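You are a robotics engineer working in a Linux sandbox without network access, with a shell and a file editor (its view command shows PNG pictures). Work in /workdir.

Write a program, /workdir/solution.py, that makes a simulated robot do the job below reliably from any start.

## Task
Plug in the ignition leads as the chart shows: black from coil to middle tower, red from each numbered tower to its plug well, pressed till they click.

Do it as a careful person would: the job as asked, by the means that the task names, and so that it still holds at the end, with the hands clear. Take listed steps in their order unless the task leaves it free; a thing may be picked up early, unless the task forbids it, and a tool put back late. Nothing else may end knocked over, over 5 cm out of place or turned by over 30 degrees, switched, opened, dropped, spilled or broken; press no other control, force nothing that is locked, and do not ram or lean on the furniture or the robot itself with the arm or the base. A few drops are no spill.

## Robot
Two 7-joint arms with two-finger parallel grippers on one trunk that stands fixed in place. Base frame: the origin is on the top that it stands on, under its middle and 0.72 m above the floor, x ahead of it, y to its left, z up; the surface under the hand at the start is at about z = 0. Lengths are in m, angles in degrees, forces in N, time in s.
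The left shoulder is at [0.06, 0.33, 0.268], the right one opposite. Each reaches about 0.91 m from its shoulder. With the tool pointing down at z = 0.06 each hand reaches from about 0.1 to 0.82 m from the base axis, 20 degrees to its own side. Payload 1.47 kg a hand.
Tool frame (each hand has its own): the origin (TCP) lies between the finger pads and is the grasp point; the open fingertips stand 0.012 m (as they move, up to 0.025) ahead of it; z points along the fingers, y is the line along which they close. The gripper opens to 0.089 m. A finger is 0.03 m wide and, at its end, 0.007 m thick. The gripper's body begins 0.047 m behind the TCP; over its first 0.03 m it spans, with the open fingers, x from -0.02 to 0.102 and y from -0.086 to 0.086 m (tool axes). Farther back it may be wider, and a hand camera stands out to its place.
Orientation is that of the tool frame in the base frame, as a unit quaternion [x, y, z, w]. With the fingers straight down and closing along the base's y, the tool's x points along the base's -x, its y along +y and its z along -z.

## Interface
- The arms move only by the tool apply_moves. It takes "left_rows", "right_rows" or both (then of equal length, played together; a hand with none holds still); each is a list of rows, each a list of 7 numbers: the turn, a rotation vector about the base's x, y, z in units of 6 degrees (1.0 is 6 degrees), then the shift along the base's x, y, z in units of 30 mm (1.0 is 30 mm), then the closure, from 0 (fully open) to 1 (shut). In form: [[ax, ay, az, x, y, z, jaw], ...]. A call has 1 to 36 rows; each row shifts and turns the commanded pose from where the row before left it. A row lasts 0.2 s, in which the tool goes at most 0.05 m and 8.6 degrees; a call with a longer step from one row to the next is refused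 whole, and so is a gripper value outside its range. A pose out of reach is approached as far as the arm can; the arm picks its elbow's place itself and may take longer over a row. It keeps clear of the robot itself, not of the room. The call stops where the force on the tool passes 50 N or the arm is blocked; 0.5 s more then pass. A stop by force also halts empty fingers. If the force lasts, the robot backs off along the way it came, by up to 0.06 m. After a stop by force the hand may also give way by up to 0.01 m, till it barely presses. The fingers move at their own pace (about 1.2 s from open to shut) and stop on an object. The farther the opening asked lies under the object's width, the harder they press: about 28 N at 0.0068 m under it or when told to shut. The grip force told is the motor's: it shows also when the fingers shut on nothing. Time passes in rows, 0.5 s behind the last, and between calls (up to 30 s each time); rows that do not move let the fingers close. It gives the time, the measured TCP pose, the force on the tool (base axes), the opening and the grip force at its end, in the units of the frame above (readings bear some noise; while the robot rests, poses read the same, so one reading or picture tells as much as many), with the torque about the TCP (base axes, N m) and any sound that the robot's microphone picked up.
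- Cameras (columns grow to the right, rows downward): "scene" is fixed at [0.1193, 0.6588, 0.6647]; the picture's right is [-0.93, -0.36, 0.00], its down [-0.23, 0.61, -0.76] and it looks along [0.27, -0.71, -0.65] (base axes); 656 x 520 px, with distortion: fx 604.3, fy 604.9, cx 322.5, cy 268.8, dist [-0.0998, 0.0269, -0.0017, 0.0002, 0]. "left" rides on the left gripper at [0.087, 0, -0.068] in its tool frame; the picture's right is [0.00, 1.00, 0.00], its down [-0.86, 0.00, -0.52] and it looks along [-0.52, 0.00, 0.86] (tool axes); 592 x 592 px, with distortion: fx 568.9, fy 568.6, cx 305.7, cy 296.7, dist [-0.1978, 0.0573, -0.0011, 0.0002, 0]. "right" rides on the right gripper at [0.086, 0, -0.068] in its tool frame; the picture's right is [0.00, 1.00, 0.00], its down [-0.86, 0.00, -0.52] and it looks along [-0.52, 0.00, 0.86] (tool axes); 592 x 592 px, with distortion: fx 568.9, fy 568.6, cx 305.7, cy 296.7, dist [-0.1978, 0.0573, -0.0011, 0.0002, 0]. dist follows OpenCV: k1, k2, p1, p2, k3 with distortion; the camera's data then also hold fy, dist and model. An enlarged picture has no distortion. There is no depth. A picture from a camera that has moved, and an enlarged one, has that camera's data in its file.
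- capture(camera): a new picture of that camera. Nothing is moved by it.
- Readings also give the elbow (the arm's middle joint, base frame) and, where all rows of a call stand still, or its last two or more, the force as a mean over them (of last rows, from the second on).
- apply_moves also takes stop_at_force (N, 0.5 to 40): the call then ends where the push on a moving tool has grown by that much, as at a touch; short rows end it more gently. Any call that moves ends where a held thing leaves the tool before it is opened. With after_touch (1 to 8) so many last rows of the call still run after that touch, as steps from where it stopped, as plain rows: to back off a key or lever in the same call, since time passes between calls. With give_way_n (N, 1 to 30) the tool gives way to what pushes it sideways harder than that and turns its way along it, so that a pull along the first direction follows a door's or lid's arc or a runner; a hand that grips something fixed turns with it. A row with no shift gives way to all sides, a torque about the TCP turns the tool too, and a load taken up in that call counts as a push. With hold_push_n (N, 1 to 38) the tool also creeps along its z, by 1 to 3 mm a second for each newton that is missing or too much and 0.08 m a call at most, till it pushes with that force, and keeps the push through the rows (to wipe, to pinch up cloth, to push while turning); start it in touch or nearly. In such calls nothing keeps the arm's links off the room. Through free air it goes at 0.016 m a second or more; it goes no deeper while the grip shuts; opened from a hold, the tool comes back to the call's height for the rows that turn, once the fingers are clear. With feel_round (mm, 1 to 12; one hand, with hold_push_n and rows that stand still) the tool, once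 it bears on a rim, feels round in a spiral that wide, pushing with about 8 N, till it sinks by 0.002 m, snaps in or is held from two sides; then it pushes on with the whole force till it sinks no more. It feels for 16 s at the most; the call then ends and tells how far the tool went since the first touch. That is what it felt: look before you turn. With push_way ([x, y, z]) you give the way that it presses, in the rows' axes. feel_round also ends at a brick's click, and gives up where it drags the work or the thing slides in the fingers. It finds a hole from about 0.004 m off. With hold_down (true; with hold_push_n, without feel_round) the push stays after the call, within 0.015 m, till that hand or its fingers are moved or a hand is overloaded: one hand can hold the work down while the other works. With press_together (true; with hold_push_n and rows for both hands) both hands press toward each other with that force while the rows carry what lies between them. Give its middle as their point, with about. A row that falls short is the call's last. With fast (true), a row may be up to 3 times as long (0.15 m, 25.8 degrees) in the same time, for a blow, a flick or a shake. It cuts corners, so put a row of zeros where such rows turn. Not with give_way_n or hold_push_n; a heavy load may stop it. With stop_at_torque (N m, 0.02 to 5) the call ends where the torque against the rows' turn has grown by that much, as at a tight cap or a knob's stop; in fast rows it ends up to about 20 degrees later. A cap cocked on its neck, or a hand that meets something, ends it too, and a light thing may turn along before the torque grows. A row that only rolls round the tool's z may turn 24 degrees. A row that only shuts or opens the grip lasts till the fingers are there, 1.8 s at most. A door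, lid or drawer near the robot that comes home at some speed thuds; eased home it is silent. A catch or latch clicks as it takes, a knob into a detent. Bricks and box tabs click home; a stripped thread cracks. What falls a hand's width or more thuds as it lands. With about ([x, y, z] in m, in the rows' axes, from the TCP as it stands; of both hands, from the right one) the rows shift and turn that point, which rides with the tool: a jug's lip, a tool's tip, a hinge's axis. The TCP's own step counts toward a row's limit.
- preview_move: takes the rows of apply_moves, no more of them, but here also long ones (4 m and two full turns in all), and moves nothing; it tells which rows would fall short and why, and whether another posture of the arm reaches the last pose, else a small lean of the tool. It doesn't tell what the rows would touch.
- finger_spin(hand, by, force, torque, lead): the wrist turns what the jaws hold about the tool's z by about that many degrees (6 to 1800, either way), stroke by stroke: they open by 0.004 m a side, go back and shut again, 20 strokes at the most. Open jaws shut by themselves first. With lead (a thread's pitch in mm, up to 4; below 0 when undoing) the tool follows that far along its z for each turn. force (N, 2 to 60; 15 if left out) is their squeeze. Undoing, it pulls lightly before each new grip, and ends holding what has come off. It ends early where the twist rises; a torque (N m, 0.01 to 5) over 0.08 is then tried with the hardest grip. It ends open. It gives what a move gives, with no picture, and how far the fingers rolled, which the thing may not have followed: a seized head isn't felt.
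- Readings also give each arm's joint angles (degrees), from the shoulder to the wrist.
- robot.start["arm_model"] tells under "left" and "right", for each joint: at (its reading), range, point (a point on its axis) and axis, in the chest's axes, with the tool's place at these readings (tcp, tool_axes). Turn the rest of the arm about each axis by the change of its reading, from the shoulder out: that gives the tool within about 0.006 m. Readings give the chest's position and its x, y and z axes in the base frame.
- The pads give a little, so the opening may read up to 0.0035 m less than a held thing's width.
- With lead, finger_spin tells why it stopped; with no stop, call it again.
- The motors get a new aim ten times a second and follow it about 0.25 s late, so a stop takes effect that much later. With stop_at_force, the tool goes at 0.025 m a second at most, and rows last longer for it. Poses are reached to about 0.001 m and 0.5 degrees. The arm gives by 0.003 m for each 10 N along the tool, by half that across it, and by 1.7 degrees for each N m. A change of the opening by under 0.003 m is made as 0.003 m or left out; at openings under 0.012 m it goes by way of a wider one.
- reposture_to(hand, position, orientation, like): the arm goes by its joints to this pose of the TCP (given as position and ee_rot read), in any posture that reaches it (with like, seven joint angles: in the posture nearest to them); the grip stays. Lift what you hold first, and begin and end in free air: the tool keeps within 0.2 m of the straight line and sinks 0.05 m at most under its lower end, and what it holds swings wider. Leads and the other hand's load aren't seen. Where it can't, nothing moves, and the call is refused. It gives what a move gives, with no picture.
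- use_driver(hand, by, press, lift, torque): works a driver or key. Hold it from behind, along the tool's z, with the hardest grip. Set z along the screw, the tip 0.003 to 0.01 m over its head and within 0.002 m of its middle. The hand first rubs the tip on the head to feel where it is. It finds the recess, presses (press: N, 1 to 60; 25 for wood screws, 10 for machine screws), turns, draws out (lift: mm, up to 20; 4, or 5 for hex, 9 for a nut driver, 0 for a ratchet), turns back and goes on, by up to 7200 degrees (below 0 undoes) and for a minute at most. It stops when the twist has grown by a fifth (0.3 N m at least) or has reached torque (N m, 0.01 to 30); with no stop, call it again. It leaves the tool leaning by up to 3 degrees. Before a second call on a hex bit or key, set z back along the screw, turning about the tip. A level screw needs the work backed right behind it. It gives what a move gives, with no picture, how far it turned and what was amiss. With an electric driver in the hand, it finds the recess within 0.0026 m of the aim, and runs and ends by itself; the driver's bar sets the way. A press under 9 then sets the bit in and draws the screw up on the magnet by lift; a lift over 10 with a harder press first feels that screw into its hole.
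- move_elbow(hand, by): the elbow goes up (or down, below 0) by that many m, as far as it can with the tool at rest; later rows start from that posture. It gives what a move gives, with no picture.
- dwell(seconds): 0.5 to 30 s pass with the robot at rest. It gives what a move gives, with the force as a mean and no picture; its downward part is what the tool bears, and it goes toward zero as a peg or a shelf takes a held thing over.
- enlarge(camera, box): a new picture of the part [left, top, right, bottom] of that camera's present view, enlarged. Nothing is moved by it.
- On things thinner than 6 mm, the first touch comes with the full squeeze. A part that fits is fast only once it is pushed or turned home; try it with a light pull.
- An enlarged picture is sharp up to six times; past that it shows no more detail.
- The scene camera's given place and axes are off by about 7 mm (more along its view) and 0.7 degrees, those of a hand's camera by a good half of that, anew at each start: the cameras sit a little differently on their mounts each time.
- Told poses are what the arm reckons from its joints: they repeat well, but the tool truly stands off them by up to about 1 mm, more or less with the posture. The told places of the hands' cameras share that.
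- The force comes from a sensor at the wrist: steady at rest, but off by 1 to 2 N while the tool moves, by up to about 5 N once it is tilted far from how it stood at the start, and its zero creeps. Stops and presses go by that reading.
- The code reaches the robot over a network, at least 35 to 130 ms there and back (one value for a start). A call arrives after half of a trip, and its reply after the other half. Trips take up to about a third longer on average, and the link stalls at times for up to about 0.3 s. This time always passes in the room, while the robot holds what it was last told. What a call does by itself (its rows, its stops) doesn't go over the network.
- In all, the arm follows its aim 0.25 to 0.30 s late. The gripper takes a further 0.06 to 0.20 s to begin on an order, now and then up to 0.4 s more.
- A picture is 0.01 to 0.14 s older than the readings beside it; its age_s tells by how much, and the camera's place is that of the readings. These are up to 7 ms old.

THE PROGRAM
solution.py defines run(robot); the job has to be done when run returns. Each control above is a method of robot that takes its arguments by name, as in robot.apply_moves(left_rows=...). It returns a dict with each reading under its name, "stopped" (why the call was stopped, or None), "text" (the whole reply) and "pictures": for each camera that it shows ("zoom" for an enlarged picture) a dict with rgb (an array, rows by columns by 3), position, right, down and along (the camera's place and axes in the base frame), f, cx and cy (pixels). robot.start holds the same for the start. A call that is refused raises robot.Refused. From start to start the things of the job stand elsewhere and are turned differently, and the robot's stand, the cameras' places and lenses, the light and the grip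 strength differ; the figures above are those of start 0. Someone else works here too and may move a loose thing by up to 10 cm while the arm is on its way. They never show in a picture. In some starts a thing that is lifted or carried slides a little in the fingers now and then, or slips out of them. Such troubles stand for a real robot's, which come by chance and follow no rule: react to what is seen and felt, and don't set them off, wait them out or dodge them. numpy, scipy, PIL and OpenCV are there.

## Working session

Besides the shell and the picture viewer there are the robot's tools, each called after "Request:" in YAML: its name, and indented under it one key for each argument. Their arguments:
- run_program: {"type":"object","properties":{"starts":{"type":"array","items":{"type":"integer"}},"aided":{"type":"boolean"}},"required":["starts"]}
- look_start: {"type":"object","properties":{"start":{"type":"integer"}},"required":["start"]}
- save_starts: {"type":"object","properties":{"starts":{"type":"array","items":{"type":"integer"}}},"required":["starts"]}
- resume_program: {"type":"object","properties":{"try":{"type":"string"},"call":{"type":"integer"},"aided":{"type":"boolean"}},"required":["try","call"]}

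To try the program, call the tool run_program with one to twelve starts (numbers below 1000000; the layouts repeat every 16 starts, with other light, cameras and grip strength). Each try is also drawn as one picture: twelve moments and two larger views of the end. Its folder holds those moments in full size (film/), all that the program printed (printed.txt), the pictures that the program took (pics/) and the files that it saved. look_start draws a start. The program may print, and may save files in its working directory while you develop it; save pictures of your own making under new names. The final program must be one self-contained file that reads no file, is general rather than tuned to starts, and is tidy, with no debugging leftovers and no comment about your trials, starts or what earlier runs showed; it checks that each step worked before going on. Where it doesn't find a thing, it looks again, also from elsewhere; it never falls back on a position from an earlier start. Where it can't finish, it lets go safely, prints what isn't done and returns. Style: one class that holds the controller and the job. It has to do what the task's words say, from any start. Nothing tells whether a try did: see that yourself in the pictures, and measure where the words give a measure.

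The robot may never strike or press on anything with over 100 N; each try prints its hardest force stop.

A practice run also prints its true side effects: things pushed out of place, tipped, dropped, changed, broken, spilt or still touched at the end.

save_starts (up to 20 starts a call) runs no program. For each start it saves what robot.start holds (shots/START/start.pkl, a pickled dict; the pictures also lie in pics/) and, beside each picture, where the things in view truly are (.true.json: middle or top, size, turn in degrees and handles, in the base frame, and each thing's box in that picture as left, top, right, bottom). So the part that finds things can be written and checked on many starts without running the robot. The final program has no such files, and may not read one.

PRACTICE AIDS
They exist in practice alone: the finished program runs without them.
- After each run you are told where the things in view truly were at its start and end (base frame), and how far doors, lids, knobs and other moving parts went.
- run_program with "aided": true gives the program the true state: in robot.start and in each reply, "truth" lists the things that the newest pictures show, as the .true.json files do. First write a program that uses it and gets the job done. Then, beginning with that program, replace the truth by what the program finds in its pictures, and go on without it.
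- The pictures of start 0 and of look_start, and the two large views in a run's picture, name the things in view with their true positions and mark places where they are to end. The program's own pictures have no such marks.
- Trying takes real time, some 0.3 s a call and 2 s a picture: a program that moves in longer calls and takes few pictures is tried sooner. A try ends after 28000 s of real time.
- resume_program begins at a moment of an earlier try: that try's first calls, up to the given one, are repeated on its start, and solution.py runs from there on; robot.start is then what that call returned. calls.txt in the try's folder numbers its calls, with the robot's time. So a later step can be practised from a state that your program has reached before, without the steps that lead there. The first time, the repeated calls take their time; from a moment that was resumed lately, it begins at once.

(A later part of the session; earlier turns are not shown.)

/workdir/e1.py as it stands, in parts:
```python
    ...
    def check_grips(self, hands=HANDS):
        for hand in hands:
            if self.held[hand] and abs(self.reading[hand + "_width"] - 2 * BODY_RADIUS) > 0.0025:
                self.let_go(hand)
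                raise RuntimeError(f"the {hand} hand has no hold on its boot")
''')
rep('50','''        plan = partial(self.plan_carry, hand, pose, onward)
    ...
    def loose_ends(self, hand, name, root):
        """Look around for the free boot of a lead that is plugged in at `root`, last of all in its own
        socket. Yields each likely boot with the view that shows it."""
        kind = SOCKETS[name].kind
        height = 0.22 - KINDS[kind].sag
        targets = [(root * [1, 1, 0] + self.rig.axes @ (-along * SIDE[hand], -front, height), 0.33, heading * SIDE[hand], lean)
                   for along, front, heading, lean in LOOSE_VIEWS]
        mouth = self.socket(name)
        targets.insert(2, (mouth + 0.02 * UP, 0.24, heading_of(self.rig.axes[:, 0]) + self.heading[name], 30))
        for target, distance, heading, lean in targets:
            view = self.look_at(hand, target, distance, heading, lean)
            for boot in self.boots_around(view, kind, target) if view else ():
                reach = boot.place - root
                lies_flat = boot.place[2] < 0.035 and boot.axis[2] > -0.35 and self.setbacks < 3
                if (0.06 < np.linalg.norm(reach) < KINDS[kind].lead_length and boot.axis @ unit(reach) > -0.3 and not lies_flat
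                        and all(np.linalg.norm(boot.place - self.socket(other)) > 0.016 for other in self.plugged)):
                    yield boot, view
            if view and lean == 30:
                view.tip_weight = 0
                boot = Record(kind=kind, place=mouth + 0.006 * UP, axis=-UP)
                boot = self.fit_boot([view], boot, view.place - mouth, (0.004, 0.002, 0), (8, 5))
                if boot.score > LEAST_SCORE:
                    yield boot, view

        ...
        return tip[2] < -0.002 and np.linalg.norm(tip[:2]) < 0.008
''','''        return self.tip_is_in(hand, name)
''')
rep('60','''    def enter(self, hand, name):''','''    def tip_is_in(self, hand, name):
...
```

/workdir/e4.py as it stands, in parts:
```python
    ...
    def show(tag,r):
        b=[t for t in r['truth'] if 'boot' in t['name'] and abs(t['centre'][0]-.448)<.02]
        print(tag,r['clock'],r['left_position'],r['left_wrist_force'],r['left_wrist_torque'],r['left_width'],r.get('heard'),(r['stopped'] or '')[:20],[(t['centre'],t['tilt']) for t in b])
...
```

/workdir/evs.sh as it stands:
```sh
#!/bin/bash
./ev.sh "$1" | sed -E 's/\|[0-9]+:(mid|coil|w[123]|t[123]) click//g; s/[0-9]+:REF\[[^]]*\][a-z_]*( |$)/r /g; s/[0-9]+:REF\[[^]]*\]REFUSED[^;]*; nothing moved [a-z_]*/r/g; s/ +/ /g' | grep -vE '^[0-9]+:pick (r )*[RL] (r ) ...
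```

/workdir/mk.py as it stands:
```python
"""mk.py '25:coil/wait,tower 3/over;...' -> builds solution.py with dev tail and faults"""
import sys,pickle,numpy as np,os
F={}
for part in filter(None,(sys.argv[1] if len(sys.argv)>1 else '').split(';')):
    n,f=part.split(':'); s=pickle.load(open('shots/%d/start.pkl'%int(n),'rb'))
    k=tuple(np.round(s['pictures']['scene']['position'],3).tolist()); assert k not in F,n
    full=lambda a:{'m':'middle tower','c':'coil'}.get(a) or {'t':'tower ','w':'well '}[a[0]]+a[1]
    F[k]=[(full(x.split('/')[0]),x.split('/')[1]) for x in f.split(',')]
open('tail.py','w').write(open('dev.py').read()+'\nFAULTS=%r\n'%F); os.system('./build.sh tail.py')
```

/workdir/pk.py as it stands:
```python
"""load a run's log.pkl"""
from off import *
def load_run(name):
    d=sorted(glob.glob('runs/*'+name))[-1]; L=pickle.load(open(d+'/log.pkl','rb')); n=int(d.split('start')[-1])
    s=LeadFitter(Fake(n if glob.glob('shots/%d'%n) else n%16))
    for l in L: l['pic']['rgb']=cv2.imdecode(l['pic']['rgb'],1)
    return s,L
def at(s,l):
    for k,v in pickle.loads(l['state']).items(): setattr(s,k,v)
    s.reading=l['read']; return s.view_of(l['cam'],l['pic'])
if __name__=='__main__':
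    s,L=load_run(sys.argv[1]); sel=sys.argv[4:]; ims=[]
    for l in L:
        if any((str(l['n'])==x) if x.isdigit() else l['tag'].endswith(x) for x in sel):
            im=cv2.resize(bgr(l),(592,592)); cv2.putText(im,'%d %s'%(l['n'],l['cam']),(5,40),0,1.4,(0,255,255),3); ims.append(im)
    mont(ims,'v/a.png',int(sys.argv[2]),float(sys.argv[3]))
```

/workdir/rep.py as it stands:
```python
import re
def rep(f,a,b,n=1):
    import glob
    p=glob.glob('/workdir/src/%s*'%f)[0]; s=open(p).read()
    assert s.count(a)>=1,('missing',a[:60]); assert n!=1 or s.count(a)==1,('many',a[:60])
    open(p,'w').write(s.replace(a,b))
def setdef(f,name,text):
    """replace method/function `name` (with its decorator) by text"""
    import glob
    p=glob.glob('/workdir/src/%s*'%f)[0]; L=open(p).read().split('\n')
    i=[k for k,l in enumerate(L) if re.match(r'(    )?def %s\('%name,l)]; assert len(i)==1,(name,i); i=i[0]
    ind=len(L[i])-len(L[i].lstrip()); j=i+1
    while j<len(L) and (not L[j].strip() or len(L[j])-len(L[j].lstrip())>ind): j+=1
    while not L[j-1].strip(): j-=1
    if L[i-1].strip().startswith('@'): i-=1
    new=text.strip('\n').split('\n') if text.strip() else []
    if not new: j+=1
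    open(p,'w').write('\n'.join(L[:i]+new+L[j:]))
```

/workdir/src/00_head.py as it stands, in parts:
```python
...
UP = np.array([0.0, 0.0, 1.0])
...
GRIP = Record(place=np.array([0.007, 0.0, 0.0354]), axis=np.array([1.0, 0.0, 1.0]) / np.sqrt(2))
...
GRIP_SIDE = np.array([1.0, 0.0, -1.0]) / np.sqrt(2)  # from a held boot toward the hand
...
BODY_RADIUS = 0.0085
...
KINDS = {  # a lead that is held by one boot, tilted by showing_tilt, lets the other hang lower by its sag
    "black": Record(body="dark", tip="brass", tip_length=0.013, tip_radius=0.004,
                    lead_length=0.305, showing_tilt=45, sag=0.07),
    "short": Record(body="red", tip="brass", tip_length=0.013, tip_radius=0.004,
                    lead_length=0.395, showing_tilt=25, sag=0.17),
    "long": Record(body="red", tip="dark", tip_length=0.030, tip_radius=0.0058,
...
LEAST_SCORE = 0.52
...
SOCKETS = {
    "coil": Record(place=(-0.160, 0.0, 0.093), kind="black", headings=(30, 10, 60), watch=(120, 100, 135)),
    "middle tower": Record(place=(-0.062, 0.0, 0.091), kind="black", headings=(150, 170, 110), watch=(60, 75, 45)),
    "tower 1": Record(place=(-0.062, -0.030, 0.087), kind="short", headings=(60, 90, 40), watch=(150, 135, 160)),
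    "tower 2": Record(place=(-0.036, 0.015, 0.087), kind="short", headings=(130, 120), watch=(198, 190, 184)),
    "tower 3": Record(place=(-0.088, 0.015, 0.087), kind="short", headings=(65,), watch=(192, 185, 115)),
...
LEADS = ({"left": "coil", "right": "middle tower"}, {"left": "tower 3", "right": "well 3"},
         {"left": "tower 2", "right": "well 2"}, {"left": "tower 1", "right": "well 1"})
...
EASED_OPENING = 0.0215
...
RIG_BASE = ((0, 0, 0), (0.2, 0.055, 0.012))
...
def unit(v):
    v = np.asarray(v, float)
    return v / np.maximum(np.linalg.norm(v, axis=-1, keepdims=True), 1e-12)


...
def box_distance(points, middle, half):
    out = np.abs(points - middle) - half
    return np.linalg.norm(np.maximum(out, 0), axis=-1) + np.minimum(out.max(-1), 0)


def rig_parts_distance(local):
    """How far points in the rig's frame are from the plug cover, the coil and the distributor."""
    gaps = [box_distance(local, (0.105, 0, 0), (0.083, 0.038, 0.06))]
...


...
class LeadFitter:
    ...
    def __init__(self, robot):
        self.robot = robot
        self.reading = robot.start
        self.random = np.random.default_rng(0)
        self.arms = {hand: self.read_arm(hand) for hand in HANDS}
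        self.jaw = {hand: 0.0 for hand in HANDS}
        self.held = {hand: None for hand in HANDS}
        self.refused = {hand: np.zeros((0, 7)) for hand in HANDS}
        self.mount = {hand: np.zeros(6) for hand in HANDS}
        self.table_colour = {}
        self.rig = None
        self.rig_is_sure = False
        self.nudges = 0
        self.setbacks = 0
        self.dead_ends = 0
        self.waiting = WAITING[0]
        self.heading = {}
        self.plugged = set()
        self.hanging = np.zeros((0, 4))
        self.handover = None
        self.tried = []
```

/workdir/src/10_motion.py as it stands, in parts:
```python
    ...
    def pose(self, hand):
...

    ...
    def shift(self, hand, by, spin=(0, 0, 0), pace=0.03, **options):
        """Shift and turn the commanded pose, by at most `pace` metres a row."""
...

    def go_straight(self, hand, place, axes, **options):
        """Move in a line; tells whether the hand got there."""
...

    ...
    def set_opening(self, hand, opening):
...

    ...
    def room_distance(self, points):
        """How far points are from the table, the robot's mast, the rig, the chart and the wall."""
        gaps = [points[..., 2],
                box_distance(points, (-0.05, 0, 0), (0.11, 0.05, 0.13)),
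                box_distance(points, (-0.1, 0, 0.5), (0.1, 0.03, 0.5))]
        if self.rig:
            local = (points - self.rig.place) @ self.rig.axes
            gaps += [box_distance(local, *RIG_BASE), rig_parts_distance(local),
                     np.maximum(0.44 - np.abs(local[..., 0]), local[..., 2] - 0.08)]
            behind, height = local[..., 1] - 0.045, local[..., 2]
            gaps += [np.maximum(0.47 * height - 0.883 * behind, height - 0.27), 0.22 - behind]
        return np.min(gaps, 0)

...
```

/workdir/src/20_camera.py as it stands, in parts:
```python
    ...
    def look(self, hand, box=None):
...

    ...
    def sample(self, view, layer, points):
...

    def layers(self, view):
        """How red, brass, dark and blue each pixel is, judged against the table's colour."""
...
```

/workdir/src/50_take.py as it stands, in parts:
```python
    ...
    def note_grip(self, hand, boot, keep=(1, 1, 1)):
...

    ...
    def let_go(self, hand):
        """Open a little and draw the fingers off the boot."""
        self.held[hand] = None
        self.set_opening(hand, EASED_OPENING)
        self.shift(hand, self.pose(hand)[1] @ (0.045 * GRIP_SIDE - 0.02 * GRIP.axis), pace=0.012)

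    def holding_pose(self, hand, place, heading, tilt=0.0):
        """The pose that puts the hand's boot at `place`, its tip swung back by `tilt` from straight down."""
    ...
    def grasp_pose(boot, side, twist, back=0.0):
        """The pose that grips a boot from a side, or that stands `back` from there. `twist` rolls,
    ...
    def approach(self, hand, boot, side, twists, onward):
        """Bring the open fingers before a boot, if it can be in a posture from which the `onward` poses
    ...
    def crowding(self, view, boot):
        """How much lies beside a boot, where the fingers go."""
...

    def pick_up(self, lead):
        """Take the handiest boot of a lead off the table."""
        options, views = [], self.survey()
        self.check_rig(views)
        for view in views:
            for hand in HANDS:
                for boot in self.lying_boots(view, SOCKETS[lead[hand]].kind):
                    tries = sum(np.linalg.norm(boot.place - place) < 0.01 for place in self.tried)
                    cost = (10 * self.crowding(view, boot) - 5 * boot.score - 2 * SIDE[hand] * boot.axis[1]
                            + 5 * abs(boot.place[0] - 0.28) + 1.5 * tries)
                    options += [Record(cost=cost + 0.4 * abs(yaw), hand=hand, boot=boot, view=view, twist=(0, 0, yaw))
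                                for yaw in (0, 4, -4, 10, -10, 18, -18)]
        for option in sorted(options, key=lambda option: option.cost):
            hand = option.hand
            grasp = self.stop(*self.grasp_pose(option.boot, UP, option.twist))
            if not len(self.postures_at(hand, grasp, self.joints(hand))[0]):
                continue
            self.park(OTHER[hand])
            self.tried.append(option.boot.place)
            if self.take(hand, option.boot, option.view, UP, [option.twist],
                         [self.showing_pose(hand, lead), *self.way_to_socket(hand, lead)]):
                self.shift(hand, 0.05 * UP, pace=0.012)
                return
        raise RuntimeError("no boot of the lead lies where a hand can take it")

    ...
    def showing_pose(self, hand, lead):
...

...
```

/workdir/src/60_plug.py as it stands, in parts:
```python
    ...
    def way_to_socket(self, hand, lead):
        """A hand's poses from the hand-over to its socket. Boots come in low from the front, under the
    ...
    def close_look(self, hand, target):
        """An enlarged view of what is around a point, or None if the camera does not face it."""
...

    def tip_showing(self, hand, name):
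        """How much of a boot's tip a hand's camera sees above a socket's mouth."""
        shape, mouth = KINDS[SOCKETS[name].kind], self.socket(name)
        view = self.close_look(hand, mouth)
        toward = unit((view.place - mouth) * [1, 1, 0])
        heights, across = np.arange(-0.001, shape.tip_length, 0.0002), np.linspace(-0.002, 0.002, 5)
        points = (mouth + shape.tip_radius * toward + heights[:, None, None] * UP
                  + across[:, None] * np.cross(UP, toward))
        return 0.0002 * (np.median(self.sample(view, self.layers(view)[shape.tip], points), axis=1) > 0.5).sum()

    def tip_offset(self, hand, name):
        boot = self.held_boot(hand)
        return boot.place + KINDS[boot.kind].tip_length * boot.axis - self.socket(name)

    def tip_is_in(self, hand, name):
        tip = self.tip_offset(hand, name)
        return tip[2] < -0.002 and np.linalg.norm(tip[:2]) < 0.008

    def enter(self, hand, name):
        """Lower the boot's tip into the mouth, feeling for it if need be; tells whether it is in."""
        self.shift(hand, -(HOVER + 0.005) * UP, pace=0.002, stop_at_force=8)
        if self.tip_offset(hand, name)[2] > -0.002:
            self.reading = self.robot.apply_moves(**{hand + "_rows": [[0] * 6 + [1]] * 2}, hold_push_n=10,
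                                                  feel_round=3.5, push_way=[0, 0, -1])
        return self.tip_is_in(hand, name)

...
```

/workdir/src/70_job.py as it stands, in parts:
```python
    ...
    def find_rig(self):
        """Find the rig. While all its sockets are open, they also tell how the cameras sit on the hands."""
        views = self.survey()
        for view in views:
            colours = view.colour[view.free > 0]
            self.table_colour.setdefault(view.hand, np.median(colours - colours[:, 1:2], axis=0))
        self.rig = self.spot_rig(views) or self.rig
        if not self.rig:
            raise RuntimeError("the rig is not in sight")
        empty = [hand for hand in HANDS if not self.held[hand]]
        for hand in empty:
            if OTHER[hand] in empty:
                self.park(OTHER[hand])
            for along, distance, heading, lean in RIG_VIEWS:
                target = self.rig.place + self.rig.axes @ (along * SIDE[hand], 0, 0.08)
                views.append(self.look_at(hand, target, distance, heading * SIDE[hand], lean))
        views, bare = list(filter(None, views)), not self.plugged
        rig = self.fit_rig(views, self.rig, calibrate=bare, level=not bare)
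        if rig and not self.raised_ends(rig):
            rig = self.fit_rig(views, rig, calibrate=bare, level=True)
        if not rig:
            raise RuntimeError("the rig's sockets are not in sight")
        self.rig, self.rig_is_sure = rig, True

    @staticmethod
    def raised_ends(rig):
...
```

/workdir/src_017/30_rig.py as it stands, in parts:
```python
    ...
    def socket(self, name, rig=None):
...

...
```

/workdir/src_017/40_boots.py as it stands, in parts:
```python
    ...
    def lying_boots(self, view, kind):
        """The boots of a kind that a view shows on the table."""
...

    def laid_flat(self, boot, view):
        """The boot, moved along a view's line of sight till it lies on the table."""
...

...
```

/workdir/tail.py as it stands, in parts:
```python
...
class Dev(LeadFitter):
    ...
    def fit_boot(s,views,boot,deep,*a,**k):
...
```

View /workdir/v/a.png

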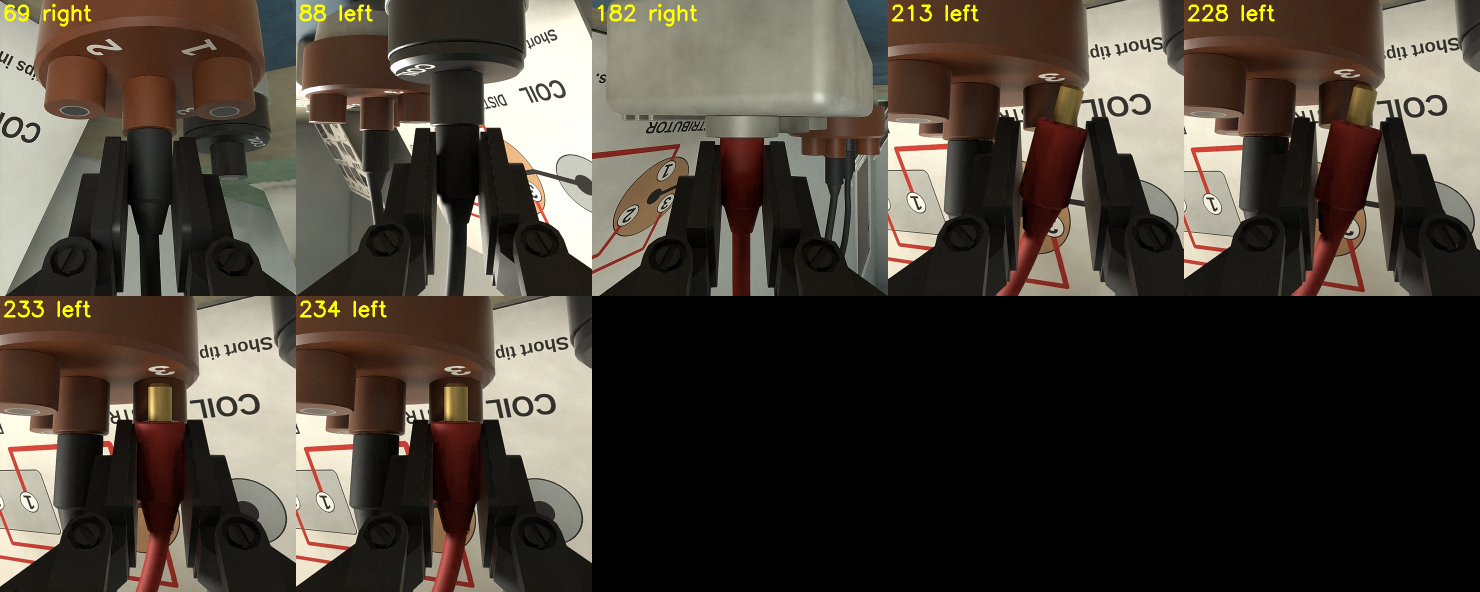

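```bash
cd /workdir && cat > t_tip.py <<'E'
from pk import *
from multiprocessing import Pool
def f(name):
    s,L=load_run(name); o=[]
    for l in L:
        if not l['tag'].endswith('tip_showing'): continue
        v=at(s,l); nm=min((n for x in LEADS for h,n in x.items() if h==l['cam']),key=lambda n:np.linalg.norm((s.socket(n)-s.pose(l['cam'])[0]-s.pose(l['cam'])[1]@GRIP.place)[:2]))
        shape,mouth=KINDS[SOCKETS[nm].kind],s.socket(nm)
        toward=unit((v.place-mouth)*[1,1,0]); h,a=np.arange(-.012,-.001,.0002),np.linspace(-.008,.008,17)
        P=mouth+shape.tip_radius*toward+h[:,None,None]*UP+a[:,None]*np.cross(UP,toward)
        o.append('%s%s %.1f'%(nm[0],nm[-1],.2*((s.sample(v,s.layers(v)['brass'],P)>.5).sum(1)>3).sum()))
    return name+' '+' '.join(x for x in o if not x.endswith(' 0.0'))+' (%d)'%len(o)
for r in Pool(8).map(f,[d.split('/')[1] for d in sorted(glob.glob('runs/01[579]_*/log.pkl'))]): print(r)
E
python3 t_tip.py; cat > t_crowd.py <<'E'
from pk import *
s,L=load_run('019_start10')
for l in L:
    if l['tag']=='pick_up/survey' and l['n']<110:
        v=at(s,l); print(l['n'],[(k,round(float(s.crowding(v,b)),2)) for k in KINDS for b in s.lying_boots(v,k)])
E
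python3 t_crowd.py; nproc
```

```text
015_start10  (9)
015_start15  (8)
015_start18  (8)
015_start20  (8)
015_start25  (12)
015_start27  (8)
015_start28  (8)
015_start29  (8)
015_start30 mr 0.4 (8)
015_start32  (8)
015_start7  (8)
015_start8 mr 0.2 (8)
017_start0  (1)
017_start1  (1)
017_start10 mr 0.4 t3 0.4 (7)
017_start11  (8)
017_start2  (8)
017_start25 t3 0.4 (5)
017_start3  (3)
017_start4  (11)
017_start5  (3)
017_start6  (5)
017_start7  (5)
017_start8 t3 1.0 t3 1.0 t3 0.8 t3 1.0 (12)
019_start0  (9)
019_start1  (8)
019_start10  (0)
019_start11  (8)
019_start12  (8)
019_start3  (8)
019_start4 mr 0.2 (8)
019_start5 mr 0.8 (8)
019_start6  (4)
019_start7 t3 0.4 (9)
019_start8 t3 9.8 t3 11.0 t3 11.0 t3 11.0 (7)
019_start9  (8)
24 [('black', 0.0), ('short', 0.0), ('short', 0.0), ('short', 0.0)]
26 [('black', 0.0), ('long', 0.0), ('long', 0.0), ('long', 0.0)]
84 [('black', 0.3), ('short', 0.02), ('short', 0.04), ('short', 0.0)]
90 [('black', 0.23), ('long', 0.02), ('long', 0.0), ('long', 0.0)]
103 [('black', 0.3), ('short', 0.02), ('short', 0.02), ('short', 0.0)]
108 [('black', 0.16), ('black', 0.3), ('long', 0.02), ('long', 0.0), ('long', 0.0)]
2
```

```bash
cd /workdir && cat > e2.py <<'E'
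from rep import *
setdef('60','tip_showing','''
    def tip_showing(self, hand, name):
        """How much of a boot's tip a hand's camera sees above a socket's mouth; infinite if the tip is
        seen to have slid down beside the socket."""
        shape, mouth = KINDS[SOCKETS[name].kind], self.socket(name)
        view = self.close_look(hand, mouth)
        toward = unit((view.place - mouth) * [1, 1, 0])

        def length(colour, low, high, half_width):
            heights, across = np.arange(low, high, 0.0002), np.arange(-half_width, half_width + 0.0005, 0.001)
            points = (mouth + shape.tip_radius * toward + heights[:, None, None] * UP
                      + across[:, None] * np.cross(UP, toward))
            return 0.0002 * ((self.sample(view, self.layers(view)[colour], points) > 0.5).sum(1) > 2).sum()

        if length("brass", -0.012, -0.001, 0.008) > 0.005:
            return np.inf
        return length(shape.tip, -0.001, shape.tip_length, 0.002)
''')
rep('60','''            self.set_opening(hand, EASED_OPENING)
            shoulder = self.socket(name) + self.tip_showing(hand, name) * UP
            boot = Record(kind=SOCKETS[name].kind, place=shoulder, axis=-UP)
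''','''            showing = self.tip_showing(hand, name)
            if showing == np.inf:
                return False
            self.set_opening(hand, EASED_OPENING)
            boot = Record(kind=SOCKETS[name].kind, place=self.socket(name) + showing * UP, axis=-UP)
''')
rep('60','''feel_round=3.5, push_way''','''feel_round=min(3.5 + self.setbacks, 6), push_way''')
rep('60','''        """Lower the boot's tip into the mouth, feeling for it if need be; tells whether it is in."""''','''        """Lower the boot's tip into the mouth, feeling for it if need be."""''')
rep('60','''        return self.tip_is_in(hand, name)
''','')
# calibration only with both cameras
rep('70','''        views, bare = list(filter(None, views)), not self.plugged
''','''        views, bare = list(filter(None, views)), len(empty) == 2 and not self.plugged
''')
rep('70','''        self.rig, self.rig_is_sure = rig, True
''','''        self.rig, self.rig_is_sure = rig, True
        self.first_rig = self.first_rig or Record(**vars(rig))
''')
rep('00','''        self.rig_is_sure = False
''','''        self.first_rig = None
        self.rig_is_sure = False
''')
rep('10','''            gaps += [box_distance(local, *RIG_BASE), rig_parts_distance(local),
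                     np.maximum(0.44 - np.abs(local[..., 0]), local[..., 2] - 0.08)]
            behind, height = local[..., 1] - 0.045, local[..., 2]
            gaps += [np.maximum(0.47 * height - 0.883 * behind, height - 0.27), 0.22 - behind]
''','''            gaps += [box_distance(local, *RIG_BASE), rig_parts_distance(local)]
            first = self.first_rig or self.rig
            aside, behind, height = np.moveaxis((points - first.place) @ first.axes - (0, 0.045, 0), -1, 0)
            gaps += [np.maximum(0.44 - np.abs(aside), height - 0.08),
                     np.maximum(0.47 * height - 0.883 * behind, height - 0.27), 0.22 - behind]
''')
rep('10','''the robot's mast, the rig, the chart and the wall."""''','''the robot's mast, the rig, what stands beside it, the chart
        and the wall."""''')
rep('50','''                self.let_go(hand)
                raise RuntimeError(f"the {hand} hand has no hold''','''                self.let_go(hand)
                self.set_opening(hand, 0.06)
                raise RuntimeError(f"the {hand} hand has no hold''')
setdef('50','take','''
    def see_near(self, hand, boot, view, doubt):
        """A boot before the fingers, as their camera sees it. It may be off by `doubt` along the sight
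        of the earlier view."""
        near = self.look(hand)
        near.tip_weight = view.tip_weight
        boot = self.fit_boot([near], boot, view.place - boot.place, (0.003, 0.003, doubt), (5, 8))
        boot = self.fit_boot([near], boot, near.place - boot.place, (0.002, 0.002, 0.006), (3, 6))
        if boot.place[2] < BODY_RADIUS + 0.002 and abs(boot.axis[2]) < 0.1:
            boot = self.fit_boot([near], self.laid_flat(boot, near), UP, (0.002, 0.001, 0), (3, 0))
        if boot.score < LEAST_SCORE:
            self.shift(hand, 0.03 * self.pose(hand)[1] @ GRIP_SIDE)
            raise RuntimeError("the boot is not where it was seen")
        return boot

    def part_neighbours(self, hand, boot, twist):
        """Set the shut fingers down ahead of a lying boot, and open them to push the leads beside it away."""
        ahead = Record(place=boot.place + (KINDS[boot.kind].tip_length + 0.038) * boot.axis, axis=boot.axis)
        before = self.pose(hand)
        self.set_opening(hand, 0)
        if self.go_straight(hand, *self.grasp_pose(ahead, UP, twist, 0.025), pace=0.005, stop_at_force=6):
            self.go_straight(hand, *self.grasp_pose(ahead, UP, twist), pace=0.005, stop_at_force=6)
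            self.set_opening(hand, 0.055)
            self.shift(hand, 0.03 * UP, pace=0.01)
        self.go_straight(hand, *before, pace=0.012)

    def take(self, hand, boot, view, side, twists, onward, crowded=False):
        """Grip a boot that a view shows; tells whether there was a way to it."""
        opening = 0.029 if boot.place[2] < 0.04 else 0.04
        self.set_opening(hand, opening)
        twist = self.approach(hand, boot, side, twists, onward)
        if twist is None:
            return False
        if crowded:
            self.part_neighbours(hand, self.see_near(hand, boot, view, 0.01), twist)
            self.set_opening(hand, opening)
        for back, doubt in ((0.028, 0.01), (0.0, 0.002)):
            boot = self.see_near(hand, boot, view, doubt)
            if not self.go_straight(hand, *self.grasp_pose(boot, side, twist, back), pace=0.005, stop_at_force=6):
                self.shift(hand, 0.05 * self.pose(hand)[1] @ GRIP_SIDE)
                raise RuntimeError(f"the {hand} hand did not get down to the boot")
        self.set_opening(hand, 0)
        self.note_grip(hand, boot, (1, 0, 1))
        self.check_grips()
        return True
''')
rep('50','''            if self.take(hand, option.boot, option.view, UP, [option.twist],
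                         [self.showing_pose(hand, lead), *self.way_to_socket(hand, lead)]):
''','''            onward = [self.showing_pose(hand, lead), *self.way_to_socket(hand, lead)]
            crowded = self.setbacks and self.crowding(option.view, option.boot) > 0.08
            if self.take(hand, option.boot, option.view, UP, [option.twist], onward, crowded):
''')
rep('50','''                lies_flat = boot.place[2] < 0.035 and boot.axis[2] > -0.35 and self.setbacks < 3
''','''                lies_flat = boot.place[2] < 0.035 and boot.axis[2] > -0.35 and others_lie
''')
rep('50','''        height = 0.22 - KINDS[kind].sag
''','''        others_lie = sum(SOCKETS[other].kind == kind for other in set(SOCKETS) - self.plugged) > 1
        height = 0.22 - KINDS[kind].sag
''')
E
python3 e2.py; python3 mk.py; for n in 0 1 3 4 5 11 12; do W=700 ./evs.sh "019_start$n"; done; grep -h "boots_around" runs/019_start7/log.txt | tail -14 | cut -c1-200
```

```text
1453 solution.py
== 019_start0
<0 > find_rig> 
23:pick R L <75 TROUBLE FAULT coil wait left> <80 TROUBLE the left hand has no hold on its boot plug/bring_to_socket> <80 > take_loose_end left> L 
117:pick R L r |153:w3 stall click 
285:pick L R r <365 > check_sockets>
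== 019_start1
<0 > find_rig> 
22:pick L R |56:mid ERR[ 0.1 -1.3 -2.1] click <74 TROUBLE FAULT coil over left> <79 TROUBLE the left hand has no hold on its boot plug/bring_to_socket> <79 > take_loose_end left> <80 left ['look_at'] ['heard: thud']> L <86 TROUBLE the boot is not where it was seen take_loose_end/take> <86 > take_loose_end left> L 
120:pick L R |161:w3 feel click 
200:pick R L r <238 right ['carry'] ["right hand out of reach, approached as far as the arm can: row 2 (row 2: the arm would meet the robot's bod> r <239 right ['carry'] ["right hand out of reach, approached as far as the arm can: row 1 (row 1: the arm would meet the robot's bod> r 
284:pick L (0,0,-18) R r |344:t1 grip[-0.2, 4.4, 2.1]/4.7 click <363 > check_sockets>
== 019_start3
<0 > find_rig> 
92:pick R L (30,0,0) <145 TROUBLE FAULT tower 3 wait left> <150 TROUBLE the left hand has no hold on its boot plug/bring_to_socket> <150 > take_loose_end left> L (30,0,0) 
268:pick R (0,0,4) L |305:w1 grip[-0.2, -1.6, -0.7]/2.5 click <350 > check_sockets>
== 019_start4
<0 > find_rig> 
259:pick L R (30,0,0) r <326 TROUBLE FAULT tower 1 over left> <331 TROUBLE the left hand has no hold on its boot plug/bring_to_socket> <331 > take_loose_end left> L |348:t1 feel click <367 > check_sockets>
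== 019_start5
<0 > find_rig> 
22:pick L R |76:coil grip[-0.1, -0.1, 1.5]/7.0 click 
93:pick L R <159 TROUBLE FAULT tower 3 lay left> <163 TROUBLE laid plug/bring_to_socket> <163 > take_loose_end left> L 
293:pick R L (30,0,0) r |355:t1 grip[-2.2, 0.0, 3.9]/-0.2 click <372 > check_sockets>
== 019_start11
<0 > find_rig> 
22:pick L <39 TROUBLE FAULT coil show left> <40 left ['take_hanging'] ['heard: thud, thud']> <44 TROUBLE the left hand has no hold on its boot take_hanging> 
124:pick R <143 TROUBLE FAULT tower 3 show right> <144 right ['take_hanging'] ['heard: thud, thud']> <148 TROUBLE the right hand has no hold on its boot take_hanging> 
148:pick R L (30,0,0) |191:w3 feel click 
312:pick R L <394 > check_sockets>
== 019_start12
<0 > find_rig> 
102:pick R L <144 TROUBLE FAULT well 3 lay right> <144 > hand_back> <163 TROUBLE laid plug/bring_to_socket> 
249:pick R L r <316 TROUBLE FAULT tower 2 lost left> <316 TROUBLE lost plug/bring_to_socket> <316 > find_rig> spot_rig off None <327 NO LOOK right ['find_rig']> r <333 TROUBLE the rig's sockets are not in sight find_rig> <333 > find_rig> spot_rig off None <344 NO LOOK right ['find_rig']> 
372:pick R L |410:w1 feel click <452 > check_sockets>
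228   396   boots_around [('short', [243, 118, 166], 0.79)]
272   478   boots_around [('short', [234, 109, 11], 0.75)]
274   479   boots_around [('short', [234, 110, 9], 0.76)]
277   483   boots_around []
280   488   boots_around [('short', [235, 110, 9], 0.74)]
282   490   boots_around []
285   494   boots_around []
288   502   boots_around [('short', [234, 110, 8], 0.75)]
291   505   boots_around [('short', [235, 109, 6], 0.76)]
294   509   boots_around []
297   514   boots_around [('short', [234, 110, 8], 0.73)]
299   516   boots_around []
302   520   boots_around []
305   528   boots_around [('short', [235, 110, 6], 0.75)]
```

```bash
cd /workdir
python3 mk.py '22:m/lost,t2/wait;24:t3/in,w2/over;26:m/lay,w2/in;2:t3/over;13:c/show,t1/wait;14:c/over,t2/over;15:m/lay,w1/other;16:c/show,c/show,t3/show;19:m/over,t2/in;21:c/wait,w3/lay;23:m/other,t3/over;31:c/show,m/in,t1/in'
```

```text
1453 solution.py
```

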